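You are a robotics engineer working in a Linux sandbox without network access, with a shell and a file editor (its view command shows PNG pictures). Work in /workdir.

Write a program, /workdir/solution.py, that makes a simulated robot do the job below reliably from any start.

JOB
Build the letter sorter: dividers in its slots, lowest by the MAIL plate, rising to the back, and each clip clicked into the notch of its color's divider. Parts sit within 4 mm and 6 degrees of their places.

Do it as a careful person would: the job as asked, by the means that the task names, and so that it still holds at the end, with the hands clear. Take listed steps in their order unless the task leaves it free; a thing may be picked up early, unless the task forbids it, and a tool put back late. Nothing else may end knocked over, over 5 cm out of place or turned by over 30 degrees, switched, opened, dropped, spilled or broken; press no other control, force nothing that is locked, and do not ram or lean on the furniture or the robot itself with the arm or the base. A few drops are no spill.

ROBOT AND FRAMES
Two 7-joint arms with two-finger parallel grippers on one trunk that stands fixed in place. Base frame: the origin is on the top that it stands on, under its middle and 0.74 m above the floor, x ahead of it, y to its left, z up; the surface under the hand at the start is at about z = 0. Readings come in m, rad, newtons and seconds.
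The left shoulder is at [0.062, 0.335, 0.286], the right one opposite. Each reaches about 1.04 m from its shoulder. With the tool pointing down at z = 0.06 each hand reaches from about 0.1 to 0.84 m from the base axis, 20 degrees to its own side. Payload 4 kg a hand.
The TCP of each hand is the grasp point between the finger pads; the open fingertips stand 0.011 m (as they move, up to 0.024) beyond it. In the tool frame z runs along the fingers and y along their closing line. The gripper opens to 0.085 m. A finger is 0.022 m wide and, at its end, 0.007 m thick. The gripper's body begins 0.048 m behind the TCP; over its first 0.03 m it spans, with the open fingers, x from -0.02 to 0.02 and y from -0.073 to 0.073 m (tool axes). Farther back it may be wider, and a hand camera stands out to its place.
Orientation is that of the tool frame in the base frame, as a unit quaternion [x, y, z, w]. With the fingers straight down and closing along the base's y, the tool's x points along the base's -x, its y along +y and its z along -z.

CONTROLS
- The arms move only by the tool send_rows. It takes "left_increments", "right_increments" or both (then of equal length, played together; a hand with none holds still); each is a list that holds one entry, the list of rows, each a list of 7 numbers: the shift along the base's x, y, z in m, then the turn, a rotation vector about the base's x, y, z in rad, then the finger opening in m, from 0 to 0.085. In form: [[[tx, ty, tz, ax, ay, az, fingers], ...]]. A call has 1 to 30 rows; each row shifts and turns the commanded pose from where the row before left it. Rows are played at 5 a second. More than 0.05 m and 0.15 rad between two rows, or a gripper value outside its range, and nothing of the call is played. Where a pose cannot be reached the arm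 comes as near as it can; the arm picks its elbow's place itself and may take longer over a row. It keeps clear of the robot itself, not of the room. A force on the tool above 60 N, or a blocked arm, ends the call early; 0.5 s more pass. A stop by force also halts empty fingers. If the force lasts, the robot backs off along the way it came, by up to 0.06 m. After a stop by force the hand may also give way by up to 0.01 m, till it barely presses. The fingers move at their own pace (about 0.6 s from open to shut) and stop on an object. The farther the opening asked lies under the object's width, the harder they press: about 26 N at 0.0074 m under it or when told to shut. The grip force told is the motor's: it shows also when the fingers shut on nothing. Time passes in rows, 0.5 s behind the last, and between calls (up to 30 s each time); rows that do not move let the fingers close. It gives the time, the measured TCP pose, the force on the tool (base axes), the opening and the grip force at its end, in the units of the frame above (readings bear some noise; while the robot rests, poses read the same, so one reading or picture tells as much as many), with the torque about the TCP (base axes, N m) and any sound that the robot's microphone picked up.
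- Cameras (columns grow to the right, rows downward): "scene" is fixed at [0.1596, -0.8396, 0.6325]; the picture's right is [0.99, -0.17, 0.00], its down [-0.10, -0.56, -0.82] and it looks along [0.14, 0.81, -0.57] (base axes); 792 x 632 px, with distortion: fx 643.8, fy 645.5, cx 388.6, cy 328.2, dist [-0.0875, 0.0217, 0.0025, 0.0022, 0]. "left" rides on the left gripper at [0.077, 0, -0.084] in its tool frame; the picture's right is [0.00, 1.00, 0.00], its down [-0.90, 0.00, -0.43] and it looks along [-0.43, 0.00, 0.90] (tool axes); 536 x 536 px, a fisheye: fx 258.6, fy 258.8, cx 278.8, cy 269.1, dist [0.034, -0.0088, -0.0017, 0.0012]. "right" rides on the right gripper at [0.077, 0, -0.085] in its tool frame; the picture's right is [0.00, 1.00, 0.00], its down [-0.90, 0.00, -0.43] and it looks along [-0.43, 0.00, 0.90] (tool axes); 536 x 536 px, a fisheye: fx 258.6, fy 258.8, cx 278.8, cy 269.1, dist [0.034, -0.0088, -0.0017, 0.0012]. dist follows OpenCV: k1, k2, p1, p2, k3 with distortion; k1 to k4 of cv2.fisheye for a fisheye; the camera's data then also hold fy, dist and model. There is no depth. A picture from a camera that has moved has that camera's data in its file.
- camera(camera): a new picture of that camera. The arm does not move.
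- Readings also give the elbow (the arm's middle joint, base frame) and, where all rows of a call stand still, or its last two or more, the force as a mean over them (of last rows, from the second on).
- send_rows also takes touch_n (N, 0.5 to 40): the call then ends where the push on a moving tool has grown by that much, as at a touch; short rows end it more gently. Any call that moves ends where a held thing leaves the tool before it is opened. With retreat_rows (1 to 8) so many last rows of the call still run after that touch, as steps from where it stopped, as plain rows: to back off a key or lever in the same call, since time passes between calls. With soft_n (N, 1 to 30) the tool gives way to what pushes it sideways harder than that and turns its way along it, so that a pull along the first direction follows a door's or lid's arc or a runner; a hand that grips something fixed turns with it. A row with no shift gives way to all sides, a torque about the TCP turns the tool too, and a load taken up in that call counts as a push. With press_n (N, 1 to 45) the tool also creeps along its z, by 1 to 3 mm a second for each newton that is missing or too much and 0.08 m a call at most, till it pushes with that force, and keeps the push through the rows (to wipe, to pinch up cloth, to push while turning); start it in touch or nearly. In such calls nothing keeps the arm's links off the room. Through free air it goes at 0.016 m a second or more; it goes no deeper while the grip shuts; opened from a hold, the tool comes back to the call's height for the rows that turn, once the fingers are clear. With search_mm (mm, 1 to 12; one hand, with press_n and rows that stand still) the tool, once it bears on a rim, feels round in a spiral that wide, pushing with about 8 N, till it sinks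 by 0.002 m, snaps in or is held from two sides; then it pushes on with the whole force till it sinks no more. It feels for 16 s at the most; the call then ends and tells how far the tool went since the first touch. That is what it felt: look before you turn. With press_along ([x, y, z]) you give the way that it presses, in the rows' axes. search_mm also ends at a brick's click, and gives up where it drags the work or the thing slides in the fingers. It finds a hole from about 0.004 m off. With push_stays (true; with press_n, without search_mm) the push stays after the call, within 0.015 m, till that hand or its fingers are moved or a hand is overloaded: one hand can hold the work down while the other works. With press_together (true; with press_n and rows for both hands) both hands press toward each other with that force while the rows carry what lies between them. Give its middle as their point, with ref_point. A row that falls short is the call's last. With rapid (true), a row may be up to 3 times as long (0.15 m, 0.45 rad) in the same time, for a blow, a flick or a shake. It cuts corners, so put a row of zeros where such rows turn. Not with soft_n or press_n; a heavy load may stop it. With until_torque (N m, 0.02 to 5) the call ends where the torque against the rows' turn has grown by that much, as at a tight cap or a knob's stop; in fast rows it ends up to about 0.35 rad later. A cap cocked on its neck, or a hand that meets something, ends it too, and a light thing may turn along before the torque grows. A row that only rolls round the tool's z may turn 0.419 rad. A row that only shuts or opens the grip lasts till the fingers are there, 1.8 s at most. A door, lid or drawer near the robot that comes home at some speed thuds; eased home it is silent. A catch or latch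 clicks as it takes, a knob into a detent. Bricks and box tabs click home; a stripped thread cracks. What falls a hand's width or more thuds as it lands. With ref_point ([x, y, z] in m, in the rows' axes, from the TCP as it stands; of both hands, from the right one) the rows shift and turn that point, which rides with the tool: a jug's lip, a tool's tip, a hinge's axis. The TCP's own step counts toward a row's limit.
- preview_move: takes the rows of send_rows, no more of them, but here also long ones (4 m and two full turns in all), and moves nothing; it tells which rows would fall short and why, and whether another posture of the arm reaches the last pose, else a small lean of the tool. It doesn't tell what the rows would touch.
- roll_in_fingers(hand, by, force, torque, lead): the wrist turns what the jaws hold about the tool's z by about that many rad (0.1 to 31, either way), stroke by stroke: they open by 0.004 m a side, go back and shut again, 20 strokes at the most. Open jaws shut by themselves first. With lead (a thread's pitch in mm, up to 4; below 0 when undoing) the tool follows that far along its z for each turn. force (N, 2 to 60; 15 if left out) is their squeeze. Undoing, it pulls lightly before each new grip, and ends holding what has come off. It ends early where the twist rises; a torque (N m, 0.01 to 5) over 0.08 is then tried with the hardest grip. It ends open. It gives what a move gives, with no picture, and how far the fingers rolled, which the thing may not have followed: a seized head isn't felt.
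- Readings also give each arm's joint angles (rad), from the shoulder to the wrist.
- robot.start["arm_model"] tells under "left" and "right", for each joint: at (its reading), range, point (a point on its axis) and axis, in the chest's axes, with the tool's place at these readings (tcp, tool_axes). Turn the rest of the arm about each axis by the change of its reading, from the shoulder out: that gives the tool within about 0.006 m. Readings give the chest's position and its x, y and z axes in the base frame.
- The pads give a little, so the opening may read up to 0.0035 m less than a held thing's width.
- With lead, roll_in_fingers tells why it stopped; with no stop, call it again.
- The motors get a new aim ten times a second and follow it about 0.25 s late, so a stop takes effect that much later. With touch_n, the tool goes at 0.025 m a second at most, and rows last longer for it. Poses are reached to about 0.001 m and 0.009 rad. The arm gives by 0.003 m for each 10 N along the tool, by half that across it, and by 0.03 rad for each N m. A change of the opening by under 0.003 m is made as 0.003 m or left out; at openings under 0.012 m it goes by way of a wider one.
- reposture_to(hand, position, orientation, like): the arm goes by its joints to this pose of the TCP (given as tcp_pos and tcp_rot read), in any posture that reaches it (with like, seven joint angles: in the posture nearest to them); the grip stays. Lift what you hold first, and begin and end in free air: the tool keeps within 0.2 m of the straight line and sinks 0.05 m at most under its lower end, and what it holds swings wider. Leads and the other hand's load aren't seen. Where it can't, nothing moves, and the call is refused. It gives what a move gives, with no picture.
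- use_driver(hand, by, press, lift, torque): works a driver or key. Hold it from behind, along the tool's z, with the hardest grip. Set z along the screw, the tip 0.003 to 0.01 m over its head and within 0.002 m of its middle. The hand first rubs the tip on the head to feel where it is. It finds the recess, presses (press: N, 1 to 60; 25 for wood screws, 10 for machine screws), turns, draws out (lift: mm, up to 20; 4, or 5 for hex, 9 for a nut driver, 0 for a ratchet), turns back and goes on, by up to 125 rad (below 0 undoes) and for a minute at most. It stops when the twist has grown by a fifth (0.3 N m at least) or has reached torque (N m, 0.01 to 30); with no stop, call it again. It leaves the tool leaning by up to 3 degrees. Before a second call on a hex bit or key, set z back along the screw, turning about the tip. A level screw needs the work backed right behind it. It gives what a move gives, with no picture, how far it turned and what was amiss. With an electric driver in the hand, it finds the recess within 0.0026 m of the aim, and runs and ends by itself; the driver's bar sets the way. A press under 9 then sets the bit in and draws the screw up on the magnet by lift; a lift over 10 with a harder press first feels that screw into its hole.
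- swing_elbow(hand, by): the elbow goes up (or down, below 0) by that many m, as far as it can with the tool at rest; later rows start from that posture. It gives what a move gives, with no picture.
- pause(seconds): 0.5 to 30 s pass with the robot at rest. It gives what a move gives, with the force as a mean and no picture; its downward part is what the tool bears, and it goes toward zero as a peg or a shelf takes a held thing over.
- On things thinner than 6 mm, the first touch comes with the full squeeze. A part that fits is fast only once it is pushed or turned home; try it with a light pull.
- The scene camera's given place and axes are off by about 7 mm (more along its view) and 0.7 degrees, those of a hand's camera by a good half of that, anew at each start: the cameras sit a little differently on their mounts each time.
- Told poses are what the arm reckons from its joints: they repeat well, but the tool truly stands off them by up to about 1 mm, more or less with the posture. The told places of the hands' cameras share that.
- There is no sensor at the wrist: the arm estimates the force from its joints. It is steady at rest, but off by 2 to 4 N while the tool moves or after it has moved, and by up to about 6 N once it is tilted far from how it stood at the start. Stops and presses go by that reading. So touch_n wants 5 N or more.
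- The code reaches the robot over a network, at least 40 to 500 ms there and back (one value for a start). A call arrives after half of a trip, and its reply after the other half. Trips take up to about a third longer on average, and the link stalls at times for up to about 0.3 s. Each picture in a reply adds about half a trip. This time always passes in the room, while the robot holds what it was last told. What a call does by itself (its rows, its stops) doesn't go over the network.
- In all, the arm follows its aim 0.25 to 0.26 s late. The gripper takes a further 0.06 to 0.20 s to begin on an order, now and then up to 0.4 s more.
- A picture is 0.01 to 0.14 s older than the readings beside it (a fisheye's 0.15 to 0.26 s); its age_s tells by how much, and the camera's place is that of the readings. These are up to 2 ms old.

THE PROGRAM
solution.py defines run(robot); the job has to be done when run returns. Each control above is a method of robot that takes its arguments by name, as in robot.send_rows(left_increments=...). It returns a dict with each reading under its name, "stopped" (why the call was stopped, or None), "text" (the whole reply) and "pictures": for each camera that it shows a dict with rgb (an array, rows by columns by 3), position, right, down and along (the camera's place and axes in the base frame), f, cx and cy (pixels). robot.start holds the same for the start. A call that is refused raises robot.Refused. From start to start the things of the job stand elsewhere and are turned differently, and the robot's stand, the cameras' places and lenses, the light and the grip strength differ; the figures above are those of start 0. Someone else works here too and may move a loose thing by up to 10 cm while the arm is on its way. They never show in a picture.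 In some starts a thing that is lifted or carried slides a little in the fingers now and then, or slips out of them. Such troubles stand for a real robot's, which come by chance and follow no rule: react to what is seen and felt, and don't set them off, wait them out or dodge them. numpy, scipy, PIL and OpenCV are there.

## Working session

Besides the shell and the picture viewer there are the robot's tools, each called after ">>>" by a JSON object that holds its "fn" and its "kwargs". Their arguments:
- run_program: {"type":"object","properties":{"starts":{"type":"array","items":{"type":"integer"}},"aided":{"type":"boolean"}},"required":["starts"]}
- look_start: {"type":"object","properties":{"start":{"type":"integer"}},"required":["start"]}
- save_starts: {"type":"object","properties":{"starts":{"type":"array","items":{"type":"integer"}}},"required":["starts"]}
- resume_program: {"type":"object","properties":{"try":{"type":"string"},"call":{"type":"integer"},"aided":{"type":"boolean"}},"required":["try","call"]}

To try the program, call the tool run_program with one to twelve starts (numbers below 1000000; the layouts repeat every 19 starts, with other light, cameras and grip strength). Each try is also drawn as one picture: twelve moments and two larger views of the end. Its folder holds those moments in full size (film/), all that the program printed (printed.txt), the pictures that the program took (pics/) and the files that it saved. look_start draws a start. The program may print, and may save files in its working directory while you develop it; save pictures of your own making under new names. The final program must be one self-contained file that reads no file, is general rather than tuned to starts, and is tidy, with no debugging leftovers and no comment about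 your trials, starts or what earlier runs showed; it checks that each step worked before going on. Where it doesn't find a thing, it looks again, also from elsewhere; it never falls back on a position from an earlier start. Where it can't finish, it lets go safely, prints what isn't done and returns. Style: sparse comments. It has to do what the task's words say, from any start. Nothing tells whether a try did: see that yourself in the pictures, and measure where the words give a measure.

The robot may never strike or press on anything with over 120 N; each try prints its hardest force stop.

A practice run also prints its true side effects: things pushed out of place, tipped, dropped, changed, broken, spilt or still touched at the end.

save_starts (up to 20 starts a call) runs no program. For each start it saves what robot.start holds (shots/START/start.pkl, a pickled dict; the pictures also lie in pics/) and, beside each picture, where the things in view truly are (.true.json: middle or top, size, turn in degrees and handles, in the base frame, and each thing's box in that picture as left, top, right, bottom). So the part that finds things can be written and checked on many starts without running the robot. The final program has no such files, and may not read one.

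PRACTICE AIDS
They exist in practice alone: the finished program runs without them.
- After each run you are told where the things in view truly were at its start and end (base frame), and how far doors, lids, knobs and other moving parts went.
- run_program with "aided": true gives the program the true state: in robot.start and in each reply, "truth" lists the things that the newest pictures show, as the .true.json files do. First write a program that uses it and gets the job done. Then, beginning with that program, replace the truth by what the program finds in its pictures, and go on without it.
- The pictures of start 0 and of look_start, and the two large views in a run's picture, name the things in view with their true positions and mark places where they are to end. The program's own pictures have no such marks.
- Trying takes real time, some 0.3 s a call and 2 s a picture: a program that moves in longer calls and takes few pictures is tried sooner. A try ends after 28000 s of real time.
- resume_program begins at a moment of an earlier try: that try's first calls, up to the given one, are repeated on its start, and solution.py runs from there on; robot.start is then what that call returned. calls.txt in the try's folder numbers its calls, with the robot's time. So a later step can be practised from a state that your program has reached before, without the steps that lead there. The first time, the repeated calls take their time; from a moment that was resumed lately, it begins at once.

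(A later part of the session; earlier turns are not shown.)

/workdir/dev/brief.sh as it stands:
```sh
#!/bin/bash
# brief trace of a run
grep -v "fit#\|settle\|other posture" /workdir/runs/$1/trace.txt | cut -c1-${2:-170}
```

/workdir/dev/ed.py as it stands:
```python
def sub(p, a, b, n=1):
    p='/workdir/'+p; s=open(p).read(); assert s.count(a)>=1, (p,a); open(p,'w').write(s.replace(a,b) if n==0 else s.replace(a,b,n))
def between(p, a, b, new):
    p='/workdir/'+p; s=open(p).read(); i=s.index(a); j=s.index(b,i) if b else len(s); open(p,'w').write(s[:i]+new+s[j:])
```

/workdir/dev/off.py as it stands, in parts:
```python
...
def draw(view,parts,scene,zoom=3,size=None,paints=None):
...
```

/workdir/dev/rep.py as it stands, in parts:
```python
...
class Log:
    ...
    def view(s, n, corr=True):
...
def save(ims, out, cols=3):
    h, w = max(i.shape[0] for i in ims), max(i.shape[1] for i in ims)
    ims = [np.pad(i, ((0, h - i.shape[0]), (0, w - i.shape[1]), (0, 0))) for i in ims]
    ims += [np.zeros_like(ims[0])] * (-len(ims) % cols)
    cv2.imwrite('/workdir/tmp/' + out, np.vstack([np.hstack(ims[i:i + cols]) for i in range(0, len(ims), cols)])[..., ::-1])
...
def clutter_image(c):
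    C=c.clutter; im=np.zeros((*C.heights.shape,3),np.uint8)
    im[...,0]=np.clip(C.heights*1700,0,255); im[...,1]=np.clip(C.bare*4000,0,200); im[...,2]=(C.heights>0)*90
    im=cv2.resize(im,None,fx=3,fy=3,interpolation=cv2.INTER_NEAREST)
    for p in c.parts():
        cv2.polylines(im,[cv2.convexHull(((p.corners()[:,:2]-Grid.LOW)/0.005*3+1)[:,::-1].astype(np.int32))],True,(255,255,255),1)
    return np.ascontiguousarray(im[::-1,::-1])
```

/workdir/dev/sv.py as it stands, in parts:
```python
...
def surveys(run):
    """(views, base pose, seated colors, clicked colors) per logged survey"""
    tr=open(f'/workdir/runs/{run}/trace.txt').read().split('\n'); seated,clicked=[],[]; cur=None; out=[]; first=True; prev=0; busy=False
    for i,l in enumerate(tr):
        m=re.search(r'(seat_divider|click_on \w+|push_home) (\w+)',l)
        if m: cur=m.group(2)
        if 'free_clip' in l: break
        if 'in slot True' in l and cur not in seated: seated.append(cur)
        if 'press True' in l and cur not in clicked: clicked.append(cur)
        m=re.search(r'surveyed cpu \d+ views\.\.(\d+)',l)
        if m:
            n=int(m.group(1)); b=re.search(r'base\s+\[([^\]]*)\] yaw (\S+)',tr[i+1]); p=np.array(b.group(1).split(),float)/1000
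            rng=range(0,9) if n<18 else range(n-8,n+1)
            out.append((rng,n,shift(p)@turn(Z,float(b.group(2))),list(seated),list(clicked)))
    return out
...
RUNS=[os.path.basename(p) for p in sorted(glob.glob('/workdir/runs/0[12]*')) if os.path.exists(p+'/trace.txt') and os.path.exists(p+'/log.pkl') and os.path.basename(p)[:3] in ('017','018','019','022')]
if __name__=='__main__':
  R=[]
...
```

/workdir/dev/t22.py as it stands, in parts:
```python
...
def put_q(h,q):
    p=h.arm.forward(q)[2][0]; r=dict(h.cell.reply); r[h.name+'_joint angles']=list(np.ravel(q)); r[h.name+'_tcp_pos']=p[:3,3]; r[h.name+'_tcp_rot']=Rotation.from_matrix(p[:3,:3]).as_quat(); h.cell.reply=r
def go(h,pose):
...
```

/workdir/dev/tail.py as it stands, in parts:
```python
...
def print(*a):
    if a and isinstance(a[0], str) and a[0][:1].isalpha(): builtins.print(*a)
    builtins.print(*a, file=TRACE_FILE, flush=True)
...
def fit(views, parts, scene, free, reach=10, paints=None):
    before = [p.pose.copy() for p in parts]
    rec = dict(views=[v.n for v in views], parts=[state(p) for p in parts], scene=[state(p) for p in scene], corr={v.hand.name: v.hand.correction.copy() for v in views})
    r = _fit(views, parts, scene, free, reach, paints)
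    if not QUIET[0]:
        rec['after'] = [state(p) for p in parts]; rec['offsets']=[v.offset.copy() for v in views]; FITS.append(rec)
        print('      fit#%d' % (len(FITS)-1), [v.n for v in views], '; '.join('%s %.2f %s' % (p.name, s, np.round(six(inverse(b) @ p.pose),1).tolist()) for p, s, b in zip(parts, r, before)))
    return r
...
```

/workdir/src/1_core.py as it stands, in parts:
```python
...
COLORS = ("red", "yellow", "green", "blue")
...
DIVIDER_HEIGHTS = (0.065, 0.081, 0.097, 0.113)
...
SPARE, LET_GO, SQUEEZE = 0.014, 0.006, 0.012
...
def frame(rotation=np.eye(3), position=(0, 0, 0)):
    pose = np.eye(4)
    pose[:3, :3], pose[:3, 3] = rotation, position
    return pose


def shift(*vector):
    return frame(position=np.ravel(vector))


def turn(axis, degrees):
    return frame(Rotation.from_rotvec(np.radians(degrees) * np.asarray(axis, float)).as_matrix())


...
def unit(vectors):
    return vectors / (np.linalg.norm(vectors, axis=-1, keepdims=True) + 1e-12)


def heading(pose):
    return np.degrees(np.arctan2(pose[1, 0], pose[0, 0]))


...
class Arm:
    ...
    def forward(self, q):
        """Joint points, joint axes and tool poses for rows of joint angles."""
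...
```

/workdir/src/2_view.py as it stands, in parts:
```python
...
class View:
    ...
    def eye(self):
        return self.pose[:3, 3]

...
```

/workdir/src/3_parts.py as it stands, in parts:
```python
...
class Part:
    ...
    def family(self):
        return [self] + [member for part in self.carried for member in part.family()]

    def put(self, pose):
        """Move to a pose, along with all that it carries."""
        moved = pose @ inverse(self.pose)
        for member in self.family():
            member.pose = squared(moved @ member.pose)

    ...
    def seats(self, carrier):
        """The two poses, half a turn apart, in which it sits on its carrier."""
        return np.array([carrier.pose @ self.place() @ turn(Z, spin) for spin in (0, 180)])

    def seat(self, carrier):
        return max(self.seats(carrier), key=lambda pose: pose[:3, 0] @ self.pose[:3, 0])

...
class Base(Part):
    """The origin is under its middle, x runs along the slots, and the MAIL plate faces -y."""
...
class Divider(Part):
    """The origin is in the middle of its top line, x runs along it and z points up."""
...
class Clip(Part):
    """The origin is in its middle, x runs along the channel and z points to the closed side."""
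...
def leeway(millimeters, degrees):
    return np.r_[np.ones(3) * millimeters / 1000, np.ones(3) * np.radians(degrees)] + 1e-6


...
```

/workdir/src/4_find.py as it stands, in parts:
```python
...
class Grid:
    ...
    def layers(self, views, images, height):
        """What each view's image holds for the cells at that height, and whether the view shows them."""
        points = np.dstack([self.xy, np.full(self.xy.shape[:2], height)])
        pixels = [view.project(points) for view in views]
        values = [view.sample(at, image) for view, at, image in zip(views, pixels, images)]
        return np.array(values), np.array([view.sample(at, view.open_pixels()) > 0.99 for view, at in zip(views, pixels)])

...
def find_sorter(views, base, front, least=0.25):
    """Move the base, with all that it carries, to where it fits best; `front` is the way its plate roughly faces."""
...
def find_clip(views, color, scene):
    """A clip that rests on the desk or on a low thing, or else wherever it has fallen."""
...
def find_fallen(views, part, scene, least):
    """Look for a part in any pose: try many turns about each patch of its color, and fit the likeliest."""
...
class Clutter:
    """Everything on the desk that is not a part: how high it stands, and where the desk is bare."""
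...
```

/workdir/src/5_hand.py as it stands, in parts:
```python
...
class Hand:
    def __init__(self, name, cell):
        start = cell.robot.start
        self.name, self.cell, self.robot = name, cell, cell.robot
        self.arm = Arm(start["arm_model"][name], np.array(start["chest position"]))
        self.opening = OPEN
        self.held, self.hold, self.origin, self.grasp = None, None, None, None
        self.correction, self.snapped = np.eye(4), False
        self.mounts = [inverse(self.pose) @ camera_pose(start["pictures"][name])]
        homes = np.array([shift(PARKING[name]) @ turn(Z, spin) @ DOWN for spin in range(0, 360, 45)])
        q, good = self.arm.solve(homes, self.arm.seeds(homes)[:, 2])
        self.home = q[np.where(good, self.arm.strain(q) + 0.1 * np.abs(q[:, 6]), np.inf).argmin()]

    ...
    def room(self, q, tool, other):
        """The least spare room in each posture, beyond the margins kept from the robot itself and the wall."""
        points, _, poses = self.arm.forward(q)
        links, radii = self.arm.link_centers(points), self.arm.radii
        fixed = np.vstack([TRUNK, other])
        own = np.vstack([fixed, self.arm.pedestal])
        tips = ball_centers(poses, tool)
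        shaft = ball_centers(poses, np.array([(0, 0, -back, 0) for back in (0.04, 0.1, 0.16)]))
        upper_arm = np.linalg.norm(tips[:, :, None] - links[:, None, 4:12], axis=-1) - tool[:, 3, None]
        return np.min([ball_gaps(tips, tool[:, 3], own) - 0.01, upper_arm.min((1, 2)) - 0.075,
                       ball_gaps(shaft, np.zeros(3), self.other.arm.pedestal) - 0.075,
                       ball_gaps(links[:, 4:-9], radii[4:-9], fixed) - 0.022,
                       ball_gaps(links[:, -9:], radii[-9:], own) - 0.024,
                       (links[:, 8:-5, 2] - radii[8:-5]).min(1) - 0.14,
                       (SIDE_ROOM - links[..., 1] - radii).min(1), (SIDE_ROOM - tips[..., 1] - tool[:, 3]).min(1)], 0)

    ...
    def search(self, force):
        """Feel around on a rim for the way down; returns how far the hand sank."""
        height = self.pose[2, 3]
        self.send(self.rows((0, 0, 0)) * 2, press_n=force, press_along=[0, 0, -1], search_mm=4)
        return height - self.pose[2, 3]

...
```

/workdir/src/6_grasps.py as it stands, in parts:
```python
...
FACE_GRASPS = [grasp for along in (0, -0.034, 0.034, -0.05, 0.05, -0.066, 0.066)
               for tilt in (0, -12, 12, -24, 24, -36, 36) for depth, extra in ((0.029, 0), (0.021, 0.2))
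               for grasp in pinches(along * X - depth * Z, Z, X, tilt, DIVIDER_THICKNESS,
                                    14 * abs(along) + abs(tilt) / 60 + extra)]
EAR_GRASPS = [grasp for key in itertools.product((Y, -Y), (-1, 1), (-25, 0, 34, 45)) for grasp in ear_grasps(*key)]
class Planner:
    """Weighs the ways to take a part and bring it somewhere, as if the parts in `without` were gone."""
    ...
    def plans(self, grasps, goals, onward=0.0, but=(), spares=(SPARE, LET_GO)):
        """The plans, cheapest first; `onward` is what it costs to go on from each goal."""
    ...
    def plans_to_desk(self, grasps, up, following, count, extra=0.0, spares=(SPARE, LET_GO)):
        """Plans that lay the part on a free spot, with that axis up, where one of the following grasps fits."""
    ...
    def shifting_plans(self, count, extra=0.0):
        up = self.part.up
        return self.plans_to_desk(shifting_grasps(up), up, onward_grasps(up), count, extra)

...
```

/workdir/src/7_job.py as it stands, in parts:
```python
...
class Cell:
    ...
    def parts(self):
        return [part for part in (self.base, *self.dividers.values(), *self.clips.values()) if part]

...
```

```bash
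cd /workdir && dev/brief.sh 024_start5 190 | grep -v "^        \(base\|[a-z]* divider 0.... .*up .[- 0.]* 1..\|yellow clip\|green clip\|blue clip\)" | sed -n '/yellow divider$/,$p' | head -70
```

```text
   263 seat_divider yellow divider
       plans 150 cpu 1.5 [(0.24, 'right', [0.0, 0.0, -5.0], 0, [0.25, 0.04, 0.09])]
       grip right 0.004 37.8 [1.8, 1.5, -0.1]
   300 insert right yellow divider
       low way True z [147. 182. 207.] n 21
       DROP yellow divider 0.9887847897255799 [260.  72. 212.]
       SLIP at 309.8 yellow divider tcp [267.  50. 187.] from [206. 259.  82.] None ['heard: thud']
Looking again: the yellow divider slipped out of the fingers.
   310 back_off 
   402 surveyed cpu 25 views..35 corr [[-2.4, 1.5, 8.5, 0.2, 0.2, -0.2], [-1.3, -2.5, -9.1, -0.6, 0.2, -0.1]]
        red clip  [ 339.4 -232.3    6.8] yaw 18.3 up [-0. -1.  0.] []
   402 seat_divider yellow divider
       plans 324 cpu 2.2 [(0.15, 'right', [0.0, 0.0, -5.0], 0, [0.25, 0.04, 0.09])]
       grip right 0.004 38.2 [1.2, 1.1, -2.0]
   456 insert right yellow divider
       low way True z [132. 132. 132.] n 9
       no look left [0.46 0.08 0.19]
       held [0.7, 0.0, -4.0, 0.0, 179.7, 0.0] corr [-3.36, 1.54, 8.55, 0.21, 0.42, -0.08]
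       feel 17.8 of 23.0 off [0.0, 0.4, -0.1] 
       in slot True
   489 seat_divider green divider
       plans 222 cpu 1.8 [(0.26, 'right', [0.0, 0.0, -5.0], 0, [0.28, 0.04, 0.11])]
       grip right 0.004 37.9 [1.4, 0.6, 0.5]
   517 insert right green divider
       low way True z [147. 162. 197.] n 20
       no look left [0.46 0.08 0.19]
       no look left [0.47 0.14 0.2 ]
       held [1.5, 0.0, -4.8, 180.0, 0.0, -0.1] corr [-3.21, 1.54, 8.54, 0.21, 0.39, -0.09]
       feel 16.3 of 23.0 off [-0.2, 0.3, 1.0] 
       in slot True
   553 seat_divider blue divider
       plans 314 cpu 2.3 [(0.23, 'left', [0.0, 0.0, -5.0], 0, [0.3, 0.04, 0.12])]
       grip left 0.004 38.7 [-1.3, 1.1, 2.7]
   586 insert left blue divider
       low way True z [164. 236. 244.] n 20
       no look right [0.46 0.   0.19]
       no look right [ 0.47 -0.06  0.2 ]
       held [-0.9, 0.0, -0.4, -0.0, 180.0, 0.0] corr [-1.68, -2.54, -9.12, -0.62, 0.3, -0.26]
       feel 4.6 of 23.0 off [-0.2, 0.9, 12.9] 
       search 13.7 off [-1.4, -0.1, -0.8]  it sank and bears again, or is held from two sides; the commanded pose is now the measured one
       in slot True
   626 back_off 
   733 surveyed cpu 16 views..64 corr [[-3.2, 1.5, 8.5, 0.2, 0.4, -0.1], [-1.7, -2.5, -9.1, -0.6, 0.3, -0.3]]
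        red clip  [ 339.3 -232.7    6.4] yaw 18.2 up [ 0. -1.  0.] []
   733 mount_clip red clip red divider
       plans 4 cpu 0.4 [(2.89, 'right', [0.0, -20.0, 14.0], 38, [0.63, -0.12, 0.01])]
       plans 31 cpu 2.0 [(2.43, 'left', [0.0, -20.0, 0.0], 0, [0.23, -0.32, 0.01])]
       grip left 0.0248 42.0 [0.4, 0.2, 1.6]
   781 set_down left
       low way True z [67. 73. 78.] n 18
       feel 37.9 of 45.0  
       plans 8 cpu 0.7 [(1.15, 'right', [0.0, -19.0, 15.0], 45, [0.23, -0.32, 0.01])]
       grip right 0.04 42.0 [1.5, 1.0, 1.6]
   842 set_down right
       low way True z [66. 75. 95.] n 50
       SLIP at 850.6 red clip tcp [ 244. -329.   91.] from [ 242. -312.   26.] stopped in row 28 (right hand): the held thing left the tool; the commanded pose is now the measured one []
Looking again: the red clip slipped out of the fingers.
   851 back_off 
   941 surveyed cpu 13 views..79 corr [[-3.2, 1.5, 8.5, 0.2, 0.4, -0.1], [-1.7, -2.5, -9.1, -0.6, 0.3, -0.3]]
        red clip  [ 100.2 -256.7    6.6] yaw 53.7 up [ 0.  1. -0.] []
   941 mount_clip red clip red divider
       plans 0 cpu 0.0 []
       plans 0 cpu 0.1 []
       plans 0 cpu 0.1 []
       plans 0 cpu 0.1 []
Looking again: no hand can reach the red clip.
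   941 back_off 
  1053 surveyed cpu 14 views..90 corr [[-3.2, 1.5, 8.5, 0.2, 0.4, -0.1], [-1.7, -2.5, -9.1, -0.6, 0.3, -0.3]]
        red clip  [ 100.8 -256.5    6.7] yaw 55.2 up [0. 1. 0.] []
  1053 mount_clip red clip red divider
```

```bash
cd /workdir && dev/brief.sh 024_start0 190 | grep -v "^        \(base\|[a-z]* divider 0.... .*up .[- 0.]* 1..\|yellow clip\|blue clip\)" | sed -n '/DROP/,$p' | head -70; grep -A22 "DROP green" runs/024_start0/trace.txt | head -0
```

```text
       DROP green clip 0.8980768623379348 [285.  12. 148.]
       SLIP at 987.0 green clip tcp [271.  30. 181.] from [ 606. -426.   35.] None ['heard: thud']
Looking again: the green clip slipped out of the fingers.
   987 back_off 
  1080 surveyed cpu 12 views..88 corr [[-3.2, 3.8, -6.9, -0.0, 0.2, 0.1], [3.4, -2.0, 2.0, -0.4, 0.7, -0.7]]
        red clip  [170.6  90.5  69.1] yaw 90.1 up [0. 0. 1.] []
        green clip  [415.4  35.7  12.3] yaw 110.4 up [-0. -1. -0.] []
  1080 mount_clip green clip green divider
       plans 0 cpu 0.1 []
       plans 40 cpu 5.8 [(2.27, 'right', [0.0, -20.0, 0.0], 0, [0.54, -0.04, 0.01])]
       grip right 0.0247 25.8 [-1.4, 1.4, 1.1]
  1121 set_down right
       low way True z [67. 67. 67.] n 14
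       feel 7.6 of 45.0  snap
       plans 10 cpu 1.1 [(0.29, 'left', [0.0, -19.0, 15.0], 45, [0.53, 0.33, 0.01])]
Looking again: the fingers did not close on the green clip.
  1164 back_off 
  1238 surveyed cpu 20 views..103 corr [[-3.2, 3.8, -6.9, -0.0, 0.2, 0.1], [3.4, -2.0, 2.0, -0.4, 0.7, -0.7]]
        red clip  [166.9  90.   65.8] yaw -89.2 up [ 0.03 -0.3   0.95] []
        green clip  [548.1 -44.   30.8] yaw 93.8 up [-0. -1.  0.] []
  1238 mount_clip red clip red divider
       plans 0 cpu 0.0 []
       plans 0 cpu 0.0 []
       plans 0 cpu 0.0 []
       plans 0 cpu 0.0 []
  1238 free_clip red clip
       plans 11 cpu 1.3 [(0.55, 'right', [0.0, -6.0, 18.0], 3, [0.34, 0.15, 0.01])]
       plans 0 cpu 0.0 []
       plans 50 cpu 0.4 [(2.41, 'right', [50.0, 0.0, 3.0], 0, [0.17, 0.09, 0.07])]
       grip left 0.0039 22.8 [-0.4, 1.0, 0.0]
Looking again: the red clip is not to be seen.
  1321 back_off 
  1321 set_down left
       low way True z [134. 209. 380.] n 49
       feel 35.4 of 45.0 off [0.6, 0.4, -0.3] snap
  1431 surveyed cpu 12 views..120 corr [[-3.2, 3.8, -6.9, -0.0, 0.2, 0.1], [3.4, -2.0, 2.0, -0.4, 0.7, -0.7]]
        red clip  [170.6  90.4  68.8] yaw -90.4 up [ 0. -0.  1.] []
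        green clip  [547.5 -44.6  31.4] yaw 93.6 up [-0. -1.  0.] []
  1431 mount_clip red clip red divider
  1431 push_home red clip
       plans 4 cpu 0.1 [(2.73, 'right', [0.0, 0.0, 37.0], 0, [0.17, 0.09, 0.07])]
       feel 6.9 of 14.0  
       press False  [-1.3, -8.1, 36.1]
  1467 mount_clip green clip green divider
       plans 10 cpu 0.9 [(0.28, 'left', [0.0, -19.0, 15.0], 45, [0.59, 0.33, 0.01])]
Looking again: the fingers did not close on the green clip.
  1498 back_off 
  1581 surveyed cpu 9 views..134 corr [[-3.2, 3.8, -6.9, -0.0, 0.2, 0.1], [3.4, -2.0, 2.0, -0.4, 0.7, -0.7]]
        red clip  [170.7  90.6  68.7] yaw -89.9 up [-0.  0.  1.] []
        green clip  [548.6 -45.9  31.9] yaw 98.6 up [ 0. -1.  0.] []
  1581 mount_clip green clip green divider
       plans 10 cpu 0.7 [(0.25, 'left', [0.0, -19.0, 15.0], 45, [0.34, 0.16, 0.01])]
Looking again: the fingers did not close on the green clip.
  1611 back_off 
  1686 surveyed cpu 9 views..147 corr [[-3.2, 3.8, -6.9, -0.0, 0.2, 0.1], [3.4, -2.0, 2.0, -0.4, 0.7, -0.7]]
        red clip  [170.7  90.8  68.2] yaw -89.9 up [-0.  0.  1.] []
        green clip  [549.9 -47.1  30.6] yaw 99.8 up [ 0. -1.  0.] []
  1686 mount_clip green clip green divider
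       plans 10 cpu 0.7 [(0.5, 'right', [0.0, -18.0, 16.0], 52, [0.54, 0.34, 0.01])]
       grip right 0.0411 25.6 [-1.9, -6.2, 12.8]
  1719 set_down right
       low way True z [67. 75. 78.] n 57
       feel 33.0 of 45.0  
       plans 10 cpu 0.1 [(1.12, 'left', [0.0, 0.0, 23.0], 0, [0.23, 0.09, 0.1])]
       grip left 0.0135 25.9 [-1.4, -0.1, 1.2]
  1772 click_on left green clip green divider
       low way True z [ 76.  76. 176.] n 35
       held [-0.3, -0.0, 23.3, -180.0, -0.0, -0.4] corr [3.35, -2.0, 2.03, -0.39, 0.67, -0.65]
       feel 15.5 of 21.0 off [0.2, 0.2, 4.4] 
       press True off [-0.6, 0.9, -1.3] [-2.4, 6.8, 22.0]
```

```bash
cd /workdir && for s in 4 7; do echo == $s; dev/brief.sh 024_start$s 170 | grep -v "^        \(base\|\(red\|yellow\|blue\) divider\|[a-z]* clip\)" | sed -n '/DROP/,/seat_divider blue/p' | head -60; done
```

```text
== 4
       DROP green divider 0.7506980086291188 [286. 267. 216.]
       SLIP at 332.1 green divider tcp [292. 250. 221.] from [272. 435.  99.] None []
Looking again: the green divider slipped out of the fingers.
   332 back_off 
   408 surveyed cpu 25 views..41 corr [[-0.2, -3.7, 6.0, 0.1, 0.5, -0.3], [-1.0, -4.9, -2.2, -0.6, 0.2, 0.1]]
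        green divider 0.097 [295.3 196.5  35.1] yaw 118.4 up [ 0.14 -0.96  0.25] []
   408 seat_divider green divider
       plans 0 cpu 0.3 []
       plans 2 cpu 0.1 [(2.16, 'left', [-53.0, -19.0, -5.0], 24, [0.28, 0.19, 0.11])]
       feel 12.5 of 13.0  
       grip left 0.0655 43.0 [-0.6, 2.9, 3.0]
       SLIP at 461.0 green divider tcp [331. 153.  63.] from [331. 153.  40.] stopped in row 2 (left hand): the held thing left the tool; the commanded pose is now the me
Looking again: the green divider slipped out of the fingers.
   461 back_off 
   562 surveyed cpu 38 views..54 corr [[-0.2, -3.7, 6.0, 0.1, 0.5, -0.3], [-1.0, -4.9, -2.2, -0.6, 0.2, 0.1]]
        green divider 0.097 [314.3 192.9  28.6] yaw -49.6 up [-0.13  0.98  0.15] []
   562 seat_divider green divider
       plans 0 cpu 0.3 []
       plans 4 cpu 0.1 [(3.03, 'left', [53.0, 19.0, -5.0], 28, [0.28, 0.19, 0.11])]
       feel 10.1 of 13.0  
       grip left 0.0653 40.8 [-0.3, 2.1, 1.4]
       SLIP at 623.8 green divider tcp [356. 156. 118.] from [357. 156.  38.] stopped in row 6 (left hand): the held thing left the tool; the commanded pose is now the me
Looking again: the green divider slipped out of the fingers.
   624 back_off 
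   704 surveyed cpu 30 views..67 corr [[-0.2, -3.7, 6.0, 0.1, 0.5, -0.3], [-1.0, -4.9, -2.2, -0.6, 0.2, 0.1]]
        green divider 0.097 [334.  201.6  25.4] yaw 164.0 up [ 0.18 -0.98  0.05] []
   704 seat_divider green divider
       plans 0 cpu 0.3 []
       plans 4 cpu 0.1 [(3.16, 'right', [-54.0, -18.0, -3.0], 45, [0.28, 0.19, 0.11])]
       feel 9.1 of 13.0  
Looking again: the fingers did not close on the green divider.
   764 back_off 
   865 surveyed cpu 22 views..80 corr [[-0.2, -3.7, 6.0, 0.1, 0.5, -0.3], [-1.0, -4.9, -2.2, -0.6, 0.2, 0.1]]
        green divider 0.097 [349.8 208.   21.5] yaw -173.6 up [ 0.2  -0.98 -0.03] []
   865 seat_divider green divider
       plans 0 cpu 0.2 []
       plans 4 cpu 0.1 [(3.34, 'right', [-54.0, -18.0, -3.0], 50, [0.28, 0.19, 0.11])]
       feel 7.7 of 13.0  
       grip right 0.0653 41.5 [2.3, -1.3, -1.0]
       held [-9.8, -53.2, 16.9, 104.3, -98.7, -27.8] corr [-0.23, -3.66, 5.98, 0.14, 0.55, -0.26]
   918 insert right green divider
       low way True z [ 94. 127. 156.] n 49
       held [-10.0, -53.3, 17.0, 104.7, -99.1, -27.3] corr [-0.23, -3.66, 5.98, 0.14, 0.55, -0.26]
       no look left [0.46 0.23 0.19]
       held [-9.9, -53.5, 17.2, 104.7, -99.0, -27.2] corr [-0.23, -3.66, 5.98, 0.14, 0.55, -0.26]
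       feel 16.1 of 23.0 off [-0.5, 0.1, 0.9] 
       in slot True
   952 seat_divider blue divider
== 7
       DROP green divider 0.3862938314222024 [231. 329. 169.]
       SLIP at 336.3 green divider tcp [234. 304. 163.] from [224. 382.  96.] None []
Looking again: the green divider slipped out of the fingers.
   336 back_off 
   418 surveyed cpu 25 views..41 corr [[-4.8, -2.7, 5.7, -0.4, 0.6, -0.0], [-0.3, 3.0, 6.9, 0.2, 0.2, -0.2]]
        green divider 0.097 [352.9 305.8   3.9] yaw -92.6 up [ 0.01 -0.96 -0.29] []
   418 seat_divider green divider
       plans 0 cpu 0.3 []
       plans 2 cpu 0.1 [(2.56, 'left', [53.0, -19.0, -5.0], 50, [0.23, 0.19, 0.11])]
       feel 10.0 of 13.0  
Looking again: the fingers did not close on the green divider.
   476 back_off 
       why: it found no way there; nothing moved
       refused left [-0.38  0.16 -0.07  1.45  0.01  1.53  0.31]
   580 surveyed cpu 25 views..54 corr [[-4.8, -2.7, 5.7, -0.4, 0.6, -0.0], [-0.3, 3.0, 6.9, 0.2, 0.2, -0.2]]
        green divider 0.097 [346.2 309.8   4.8] yaw -94.5 up [ 0.03 -0.95 -0.3 ] []
   580 seat_divider green divider
       plans 0 cpu 0.3 []
       plans 2 cpu 0.1 [(3.25, 'left', [53.0, -19.0, -5.0], 51, [0.23, 0.19, 0.11])]
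       feel 10.1 of 13.0  
Looking again: the fingers did not close on the green divider.
   634 back_off 
   717 surveyed cpu 33 views..67 corr [[-4.8, -2.7, 5.7, -0.4, 0.6, -0.0], [-0.3, 3.0, 6.9, 0.2, 0.2, -0.2]]
        green divider 0.097 [340.9 310.7   5. ] yaw -95.1 up [ 0.04 -0.95 -0.32] []
   717 seat_divider green divider
       plans 0 cpu 0.3 []
       plans 2 cpu 0.1 [(4.25, 'left', [53.0, -19.0, -5.0], 52, [0.23, 0.19, 0.11])]
       plans 9 cpu 3.2 [(5.66, 'right', [53.0, -19.0, -7.0], 9, [0.43, 0.18, 0.0])]
       feel 10.4 of 13.0  
       grip left 0.0655 27.0 [1.7, -0.6, 2.3]
       held [-6.5, 53.3, 18.3, 97.7, -103.2, -55.6] corr [-0.29, 3.03, 6.91, 0.22, 0.17, -0.22]
   778 insert left green divider
       low way True z [ 91. 185. 208.] n 48
       held [-5.9, 53.1, 17.4, 100.1, -106.5, -52.3] corr [-0.29, 3.03, 6.91, 0.22, 0.17, -0.22]
       no look right [0.41 0.15 0.19]
       held [-6.4, 53.2, 18.2, 99.5, -106.3, -52.7] corr [-0.29, 3.03, 6.91, 0.22, 0.17, -0.22]
       feel 4.4 of 23.0 off [-0.5, -0.2, 13.5] 
       held [-7.4, 53.1, 17.3, 99.3, -105.4, -52.0] corr [-0.29, 3.03, 6.91, 0.22, 0.17, -0.22]
       feel 3.5 of 23.0 off [0.0, -0.0, 13.6] 
       held [-8.1, 53.2, 17.2, 99.3, -104.8, -51.8] corr [-0.29, 3.03, 6.91, 0.22, 0.17, -0.22]
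       feel 17.8 of 23.0 off [-0.2, 0.7, 0.1] 
       in slot True
   839 seat_divider blue divider
```

```bash
cd /workdir/dev && cat > t30.py <<'E'
exec(open('sv.py').read().split("RUNS=")[0])
import resource
def rss(): return resource.getrusage(resource.RUSAGE_SELF).ru_maxrss//1024
def state(run,n):
    """cell as the survey that ends with view n left it (from the trace), and that survey's views"""
    tr=open(f'/workdir/runs/{run}/trace.txt').read().split('\n'); i=next(i for i,l in enumerate(tr) if re.search(r'surveyed cpu \d+ views\.\.%d '%n,l))
    L=Log(run); c=L.cell; D=L.D['views']
    ks=[]; k=n
    while abs(D[k]['pic']['position'][2]-0.35)<0.02 and len(ks)<11: ks.append(k); k-=1
    if n<18: ks=range(9)
    V=[L.view(k) for k in sorted(ks)]
    for h in c.hands: h.correction=([v for v in D[:n+1] if v['hand']==h.name][-1] if n>17 else next(v for v in D[n+1:] if v['hand']==h.name))['corr'].copy()
    c.heights=dict(zip(COLORS,DIVIDER_HEIGHTS)); c.dividers={}; c.clips={}; names={}
    for l in tr[i+1:i+10]:
        m=re.match(r'\s+(base|\w+ divider|\w+ clip) \S* \[([^\]]*)\] yaw (\S+) up \[([^\]]*)\] (\[.*\])',l)
        if not m: break
        name=m.group(1); p=np.array(m.group(2).split(),float)/1000; up=unit(np.array(m.group(4).split(),float))
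        R0=Rotation.align_vectors([Z],[up])[0].as_matrix(); pose=frame(R0); pose=shift(p)@turn(Z,float(m.group(3))-heading(pose))@pose
        col=name.split()[0]
        part=Base(pose) if name=='base' else Divider(col,c.heights[col],pose) if 'divider' in name else Clip(col,pose)
        names[name]=(part,eval(m.group(5)))
        if name=='base': c.base=part
        else: (c.dividers if 'divider' in name else c.clips)[col]=part
    for part,car in names.values(): part.carried=[names[k][0] for k in car]
    c.front=-c.base.pose[:3,1]; c.clicked={k.color for d in c.base.carried for k in d.carried}
    c.reply=dict(D[n]['reply'])
    for h in c.hands:
        pose=h.arm.forward(h.home)[2][0]
        c.reply.update({h.name+'_joint angles':h.home.tolist(),h.name+'_tcp_pos':pose[:3,3].tolist(),h.name+'_tcp_rot':Rotation.from_matrix(pose[:3,:3]).as_quat().tolist()})
    return L,c,V
if __name__=='__main__':
    print('start',rss())
    L,c,V=state('024_start0',103); print(len(V),rss())
    base=c.base; find_sorter(V,base,c.front); print('sorter',rss())
    over=sorted(V,key=lambda view: np.linalg.norm((view.eye - base.pose[:3, 3])[:2]))[:2]
    d=c.dividers['red']; k=Clip('red',d.pose); k.put(k.seat(d)); d.carried=[k]
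    fit(over, base.family(), base.family(), {view: leeway(1, 0.15) for view in over}, 4)
    for v in V:
        k.put(k.seat(d)); print(v.n, v.eye, fit([v],[k],base.family(),{k:leeway(0.3,0.2)},6))
    k.put(k.seat(d)); print(fit(over,[k],base.family(),{k:leeway(0.3,0.2)},6))
    save([np.ascontiguousarray(draw(v,[k],base.family(),8,600)) for v in over],'a.png',2)
    find_clip(V,'green',[base]); print('clip',rss())
    find_fallen(V,Divider('green',0.097,np.eye(4)),[base],0.5); print('fallen',rss())
    c.clutter=Clutter(V,c.parts()); print('clutter',rss())
    P=Planner(c,c.clips['green']); P.shifting_plans(16); print('plans',rss())
    P=Planner(c,c.dividers['green']); P.plans(FACE_GRASPS,c.dividers['green'].seats(base)); print('plans',rss())
    up=Y; P.plans_to_desk(EAR_GRASPS, up, EAR_GRASPS, 8, 1, spares=[LET_GO]); print('plans',rss())
E
python t30.py
```

```text
start 87
11 151
sorter 408
93 [ 0.49 -0.45  0.36] [np.float64(0.5142639908856589)]
94 [ 0.29 -0.45  0.36] [np.float64(0.39396864310711976)]
95 [ 0.34 -0.28  0.36] [np.float64(0.7322076129272275)]
96 [ 0.49 -0.17  0.36] [np.float64(0.7842525732022753)]
97 [ 0.23 -0.13  0.36] [np.float64(0.7892143197832691)]
98 [ 0.24 -0.01  0.36] [np.float64(0.7331663437872015)]
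99 [0.49 0.39 0.35] [np.float64(0.15025764410028206)]
100 [0.31 0.35 0.35] [np.float64(0.4955667990415004)]
101 [0.49 0.13 0.35] [np.float64(0.0)]
102 [0.24 0.07 0.35] [np.float64(0.7383079007779549)]
103 [0.24 0.13 0.35] [np.float64(0.68871575944825)]
[np.float64(0.7715946383900859)]
clip 408
fallen 408
clutter 427
plans 2093
plans 2093
plans 2093
```

```bash
cd /workdir && grep -A10 "surveyed.*views..\(88\|103\) " runs/024_start0/trace.txt | cut -c1-200
```

```text
  1080 surveyed cpu 12 views..88 corr [[-3.2, 3.8, -6.9, -0.0, 0.2, 0.1], [3.4, -2.0, 2.0, -0.4, 0.7, -0.7]]
        base  [212.7  90.7   0.6] yaw -89.9 up [-0.  0.  1.] ['red divider', 'yellow divider', 'green divider', 'blue divider']
        red divider 0.065 [170.6  90.5  74.5] yaw 90.1 up [0. 0. 1.] ['red clip']
        yellow divider 0.081 [198.7  90.5  90.6] yaw 90.1 up [ 0. -0.  1.] ['yellow clip']
        green divider 0.097 [226.6  90.5 106.6] yaw 90.0 up [ 0. -0.  1.] []
        blue divider 0.113 [254.6  90.5 122.6] yaw 90.1 up [ 0. -0.  1.] []
        red clip  [170.6  90.5  69.1] yaw 90.1 up [0. 0. 1.] []
        yellow clip  [198.7  90.5  85.1] yaw 90.1 up [ 0. -0.  1.] []
        green clip  [415.4  35.7  12.3] yaw 110.4 up [-0. -1. -0.] []
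        blue clip  [ 195.7 -268.7    6.4] yaw 73.5 up [ 0. -1. -0.] []
  1080 mount_clip green clip green divider
--
  1238 surveyed cpu 20 views..103 corr [[-3.2, 3.8, -6.9, -0.0, 0.2, 0.1], [3.4, -2.0, 2.0, -0.4, 0.7, -0.7]]
        base  [212.7  90.7   0. ] yaw -90.0 up [-0.  0.  1.] ['red divider', 'yellow divider', 'green divider', 'blue divider']
        red divider 0.065 [170.7  90.4  74. ] yaw 90.1 up [ 0. -0.  1.] []
        yellow divider 0.081 [198.5  90.4  90. ] yaw 90.1 up [ 0. -0.  1.] ['yellow clip']
        green divider 0.097 [226.4  90.3 106. ] yaw 90.0 up [ 0. -0.  1.] []
        blue divider 0.113 [254.6  90.3 122.1] yaw 90.0 up [ 0. -0.  1.] []
        yellow clip  [198.5  90.4  84.5] yaw 90.1 up [ 0. -0.  1.] []
        red clip  [166.9  90.   65.8] yaw -89.2 up [ 0.03 -0.3   0.95] []
        green clip  [548.1 -44.   30.8] yaw 93.8 up [-0. -1.  0.] []
        blue clip  [ 196.  -268.5    6.5] yaw 73.5 up [ 0. -1. -0.] []
  1238 mount_clip red clip red divider
```

View /workdir/tmp/a.png

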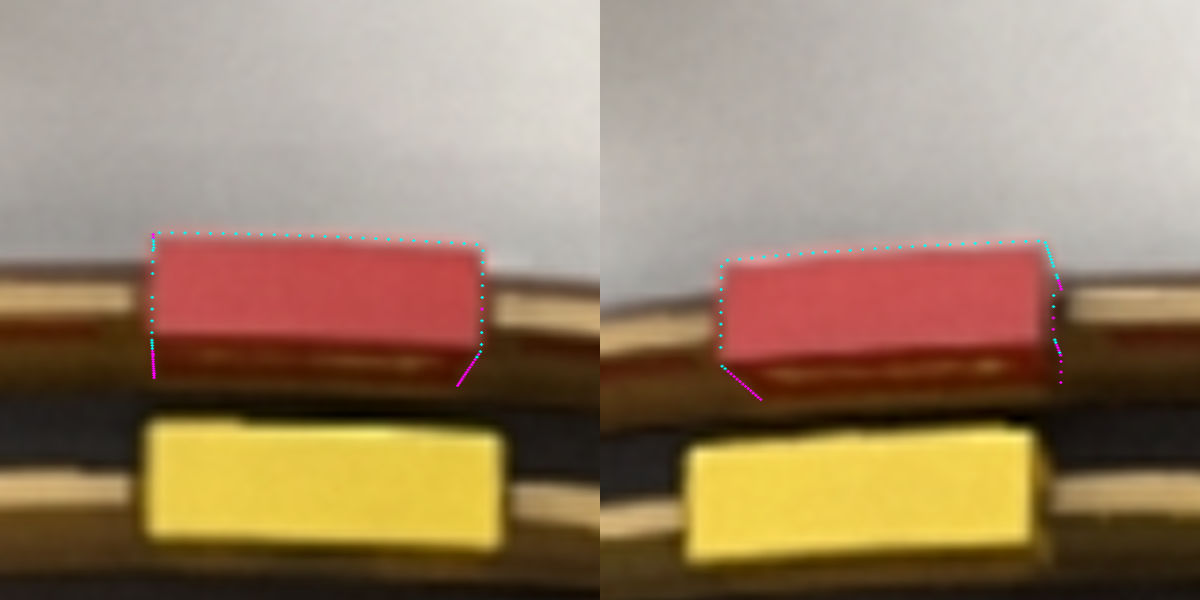

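```bash
cd /workdir && for s in 4 7 11 6; do echo == $s; dev/brief.sh 024_start$s 150 | grep -v "^        \(base\|[a-z]* divider\)" | grep -B14 "no hand can\|met something" | grep -v "surveyed\|back_off" | head -42; done
```

```text
== 4
        yellow clip  [ 162.3 -219.9    6.7] yaw 89.0 up [-0. -1.  0.] []
        green clip  [ 333.2 -233.1    6.6] yaw 90.8 up [ 0.  1. -0.] []
        blue clip  [ 247.2 -217.9    6.4] yaw 160.0 up [0. 1. 0.] []
  1314 mount_clip yellow clip yellow divider
       plans 0 cpu 0.1 []
       plans 16 cpu 1.3 [(2.39, 'left', [0.0, -19.0, 0.0], 0, [0.16, -0.12, 0.01])]
       grip left 0.0401 43.4 [-0.2, 0.5, -0.5]
  1354 set_down left
       low way True z [65. 65. 65.] n 10
       feel 35.9 of 45.0  snap
       plans 3 cpu 0.6 [(1.13, 'left', [0.0, -19.0, 15.0], 45, [0.16, -0.12, 0.01])]
       no travel left [ 1.29  0.48 -0.08  1.64  0.04  1.01  1.76] [ 2.42  0.8   0.94  1.76  0.21  0.91 -1.77]
       no travel left [ 1.29  0.48 -0.08  1.64  0.04  1.01  1.76] [2.43 0.81 0.96 1.76 0.19 0.91 1.39]
       no travel left [ 1.29  0.48 -0.08  1.64  0.04  1.01  1.76] [ 2.47  0.88  0.96  1.75  0.27  0.93 -1.86]
Looking again: no hand can reach the yellow clip.
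        red clip  [219.8 189.1  69. ] yaw 90.3 up [0. 0. 1.] []
        yellow clip  [ 164.6 -120.7    6.9] yaw 89.9 up [-0. -1.  0.] []
        green clip  [ 333.2 -233.1    6.8] yaw 90.9 up [0. 1. 0.] []
        blue clip  [ 247.2 -217.9    6.4] yaw 160.2 up [-0.  1.  0.] []
  1466 mount_clip yellow clip yellow divider
       plans 3 cpu 0.5 [(1.87, 'left', [0.0, -19.0, 15.0], 45, [0.16, -0.19, 0.01])]
       no travel left [-0.34  0.16 -0.01  1.45  0.    1.53  0.32] [2.43 0.81 0.96 1.76 0.19 0.91 1.39]
       no travel left [-0.34  0.16 -0.01  1.45  0.    1.53  0.32] [ 2.42  0.8   0.94  1.76  0.21  0.91 -1.77]
       no travel left [-0.34  0.16 -0.01  1.45  0.    1.53  0.32] [ 2.47  0.89  0.96  1.75  0.27  0.93 -1.86]
Looking again: no hand can reach the yellow clip.
== 7
        yellow clip  [197.7 190.9  84.3] yaw -90.1 up [0. 0. 1.] []
        blue clip  [253.7 190.8 116.5] yaw 89.9 up [-0. -0.  1.] []
        green clip  [225.4 190.3 101.8] yaw -90.4 up [-0.01  0.02 -1.  ] []
  1669 mount_clip green clip green divider
       plans 0 cpu 0.0 []
       plans 0 cpu 0.0 []
       plans 0 cpu 0.0 []
       plans 0 cpu 0.0 []
  1669 free_clip green clip
       plans 11 cpu 0.7 [(0.28, 'right', [0.0, 0.0, -19.0], 1, [0.34, 0.25, 0.01])]
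       plans 0 cpu 0.0 []
       plans 44 cpu 0.4 [(1.98, 'right', [50.0, 0.0, 3.0], 0, [0.23, 0.19, 0.11])]
       grip left 0.0039 23.0 [0.5, -1.0, 0.1]
       plans 0 cpu 0.0 []
Looking again: no hand can reach the green clip.
== 11
        red clip  [175.6 191.   68.3] yaw 89.1 up [ 0.   -0.02 -1.  ] []
        green clip  [ 163.6 -160.1    8.4] yaw 45.5 up [-0. -1. -0.] []
        blue clip  [ 276.2 -149.    13. ] yaw 73.0 up [-0. -0.  1.] []
  1246 mount_clip red clip red divider
       plans 0 cpu 0.0 []
       plans 0 cpu 0.0 []
       plans 0 cpu 0.0 []
       plans 0 cpu 0.0 []
  1246 free_clip red clip
       plans 10 cpu 0.6 [(0.54, 'right', [0.0, 6.0, -18.0], 16, [0.33, 0.33, 0.01])]
       plans 10 cpu 0.6 [(0.54, 'right', [-6.0, 0.0, -20.0], 15, [0.33, 0.33, 0.01])]
       plans 41 cpu 0.3 [(1.96, 'right', [-34.0, 0.0, 3.0], 0, [0.2, 0.19, 0.09])]
       grip left 0.004 28.5 [0.7, -0.8, -1.1]
       plans 0 cpu 0.0 []
Looking again: no hand can reach the red clip.
== 6
   247 seat_divider yellow divider
       plans 95 cpu 1.1 [(0.46, 'right', [-5.0, 0.0, -5.0], 12, [0.25, 0.14, 0.09])]
       grip right 0.004 36.8 [-1.5, 0.6, 1.7]
   272 insert right yellow divider
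       low way True z [156. 184. 206.] n 20
       held [4.8, 0.0, -4.1, 179.0, -0.0, 18.9] corr [-4.05, 5.43, 2.1, 0.31, 0.13, -0.38]
       feel 16.2 of 23.0 off [0.1, -0.0, 0.8] 
       in slot True
   308 seat_divider green divider
       plans 204 cpu 2.2 [(0.48, 'right', [-5.0, 0.0, -5.0], 12, [0.28, 0.14, 0.11])]
       grip right 0.004 37.4 [-3.4, 0.9, 5.0]
   332 insert right green divider
       low way True z [147. 158. 197.] n 20
       DROP green divider 0.921816174867355 [292. 185. 158.]
Looking again: the right hand met something on its way.
```

```bash
cd /workdir && python - <<'E'
import glob,re,numpy as np
for f in sorted(glob.glob('runs/0[12]*/trace.txt')):
    if f.split('/')[1][:3] not in ('018','019','022','023','024'): continue
    tr=open(f).read().split('\n')
    for i,l in enumerate(tr):
        m=re.search(r'SLIP at \S+ (\w+ \w+) tcp \[([^\]]*)\]',l)
        if not m: continue
        p=np.array(m.group(2).split(),float); own='DROP' in tr[i-1]
        if own: p=np.array(re.search(r'\[([^\]]*)\]$',tr[i-1].strip()).group(1).split(),float)
        for k in tr[i+1:]:
            n=re.match(r'\s+%s \S* \[([^\]]*)\] yaw (\S+) up (\[[^\]]*\])'%m.group(1),k)
            if n:
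                q=np.array(n.group(1).split(),float); print(f.split('/')[1],'harness' if own else 'real   ',m.group(1),p,'->',q.round(),'moved %.0f'%np.linalg.norm((q-p)[:2]),n.group(3)); break
E
```

```text
018_start14 real    red clip [220.  40. 156.] -> [219.  40.  70.] moved 1 [ 0.   -0.01  1.  ]
018_start16 real    red clip [ 166. -104.  110.] -> [ 165. -102.   13.] moved 2 [-0. -0.  1.]
018_start16 real    yellow clip [ 241. -281.  136.] -> [ 222. -246.   12.] moved 40 [0. 0. 1.]
019_start19 real    red divider [ 205. -102.  141.] -> [ 204. -107.   72.] moved 5 [ 0. -0.  1.]
019_start19 real    green divider [225. 319. 176.] -> [224. 324. 102.] moved 5 [0. 0. 1.]
019_start19 real    green clip [ 238. -450.  200.] -> [ 296. -480.   12.] moved 66 [-0.  0.  1.]
019_start20 real    yellow clip [ 175. -462.  182.] -> [ 168. -452.    8.] moved 12 [-0.03 -0.1  -0.99]
019_start21 real    blue clip [ 182. -194.   96.] -> [ 301. -127.    8.] moved 136 [-0. -1.  0.]
019_start21 real    blue clip [ 220. -185.  191.] -> [ 212. -125.    7.] moved 61 [-0.  1. -0.]
019_start21 real    blue clip [ 225. -216.   59.] -> [ 224. -226.    7.] moved 10 [0. 1. 0.]
019_start23 real    yellow clip [ 185. -180.  205.] -> [ 296. -193.    6.] moved 112 [-0. -1. -0.]
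022_start29 real    red clip [ 165. -139.  162.] -> [ 106. -135.    7.] moved 59 [-0.  1.  0.]
022_start29 real    yellow clip [ 304. -199.  197.] -> [ 295. -174.    6.] moved 27 [ 0.  1. -0.]
024_start0 harness green clip [285.  12. 148.] -> [415.  36.  12.] moved 133 [-0. -1. -0.]
024_start0 harness blue clip [259.  67. 152.] -> [317. 208.   7.] moved 153 [ 0. -1.  0.]
024_start11 harness yellow clip [201. 192. 122.] -> [204. 199.  89.] moved 8 [-0.16 -0.   -0.99]
024_start11 harness blue clip [259. 168. 152.] -> [260. 190. 117.] moved 22 [-0.   -0.03  1.  ]
024_start2 harness blue divider [250.  35. 179.] -> [240.   5. 128.] moved 31 [-0.23  0.07  0.97]
024_start3 harness red clip [249.  56. 133.] -> [234.  55.  46.] moved 15 [-1.    0.04 -0.05]
024_start4 harness green divider [286. 267. 216.] -> [295. 196.  35.] moved 71 [ 0.14 -0.96  0.25]
024_start4 real    green divider [331. 153.  63.] -> [314. 193.  29.] moved 43 [-0.13  0.98  0.15]
024_start4 real    green divider [356. 156. 118.] -> [334. 202.  25.] moved 51 [ 0.18 -0.98  0.05]
024_start5 harness yellow divider [260.  72. 212.] -> [261.  64. 106.] moved 8 [-0.  0.  1.]
024_start5 real    red clip [ 244. -329.   91.] -> [ 100. -257.    7.] moved 161 [ 0.  1. -0.]
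024_start6 real    yellow clip [ 257. -386.  118.] -> [ 264. -337.    6.] moved 50 [ 0. -1.  0.]
024_start6 real    green clip [324. -91.  77.] -> [ 333. -110.   12.] moved 21 [-0. -0.  1.]
024_start7 harness green divider [231. 329. 169.] -> [353. 306.   4.] moved 124 [ 0.01 -0.96 -0.29]
024_start8 harness red divider [193.  -7. 191.] -> [192.   2.  90.] moved 9 [ 0. -0.  1.]
024_start9 harness yellow clip [257.  11. 132.] -> [190. -66.   7.] moved 102 [0. 1. 0.]
024_start9 harness green clip [279.  74. 143.] -> [275.  84. 104.] moved 10 [ 0.15  0.04 -0.99]
```

```bash
cd /workdir/dev && python - <<'E'
exec(open('ed.py').read())
sub('src/5_hand.py','''        """The least spare room in each posture, beyond the margins kept from the robot itself and the wall."""
''','''        """The least spare room in each posture, beyond the margins kept from the robot itself and the wall."""
        if len(q) > 500:
            return np.concatenate([self.room(q[k:k + 500], tool, other) for k in range(0, len(q), 500)])
''')
E
cat > t31.py <<'E'
exec(open('t30.py').read().split("if __name__")[0])
ims=[]
for run,n in (('023_start30',51),('024_start0',88),('024_start5',64),('024_start3',74),('024_start7',41),('024_start4',41)):
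    L,c,V=state(run,n); c.clutter=Clutter(V,c.parts()); ims.append(clutter_image(c)); print(run,rss())
    g=c.clutter.grid; vals,shown=g.layers(V,[v.rgb for v in V],0.01); vals[~shown]=np.nan
    im=np.clip(np.nan_to_num(np.nanmedian(vals,0))*200,0,255).astype(np.uint8)
    ims.append(np.ascontiguousarray(cv2.resize(im,None,fx=3,fy=3,interpolation=cv2.INTER_NEAREST)[::-1,::-1]))
    if n==88: Planner(c,c.clips['green']).shifting_plans(16); print(rss())
save(ims[:6],'a.png',2); save(ims[6:],'b.png',2)
E
python t31.py 2>&1 | grep -v Warn
```

```text
  im=np.clip(np.nan_to_num(np.nanmedian(vals,0))*200,0,255).astype(np.uint8)
023_start30 384
024_start0 416
416
024_start5 416
024_start3 447
024_start7 479
024_start4 496
```

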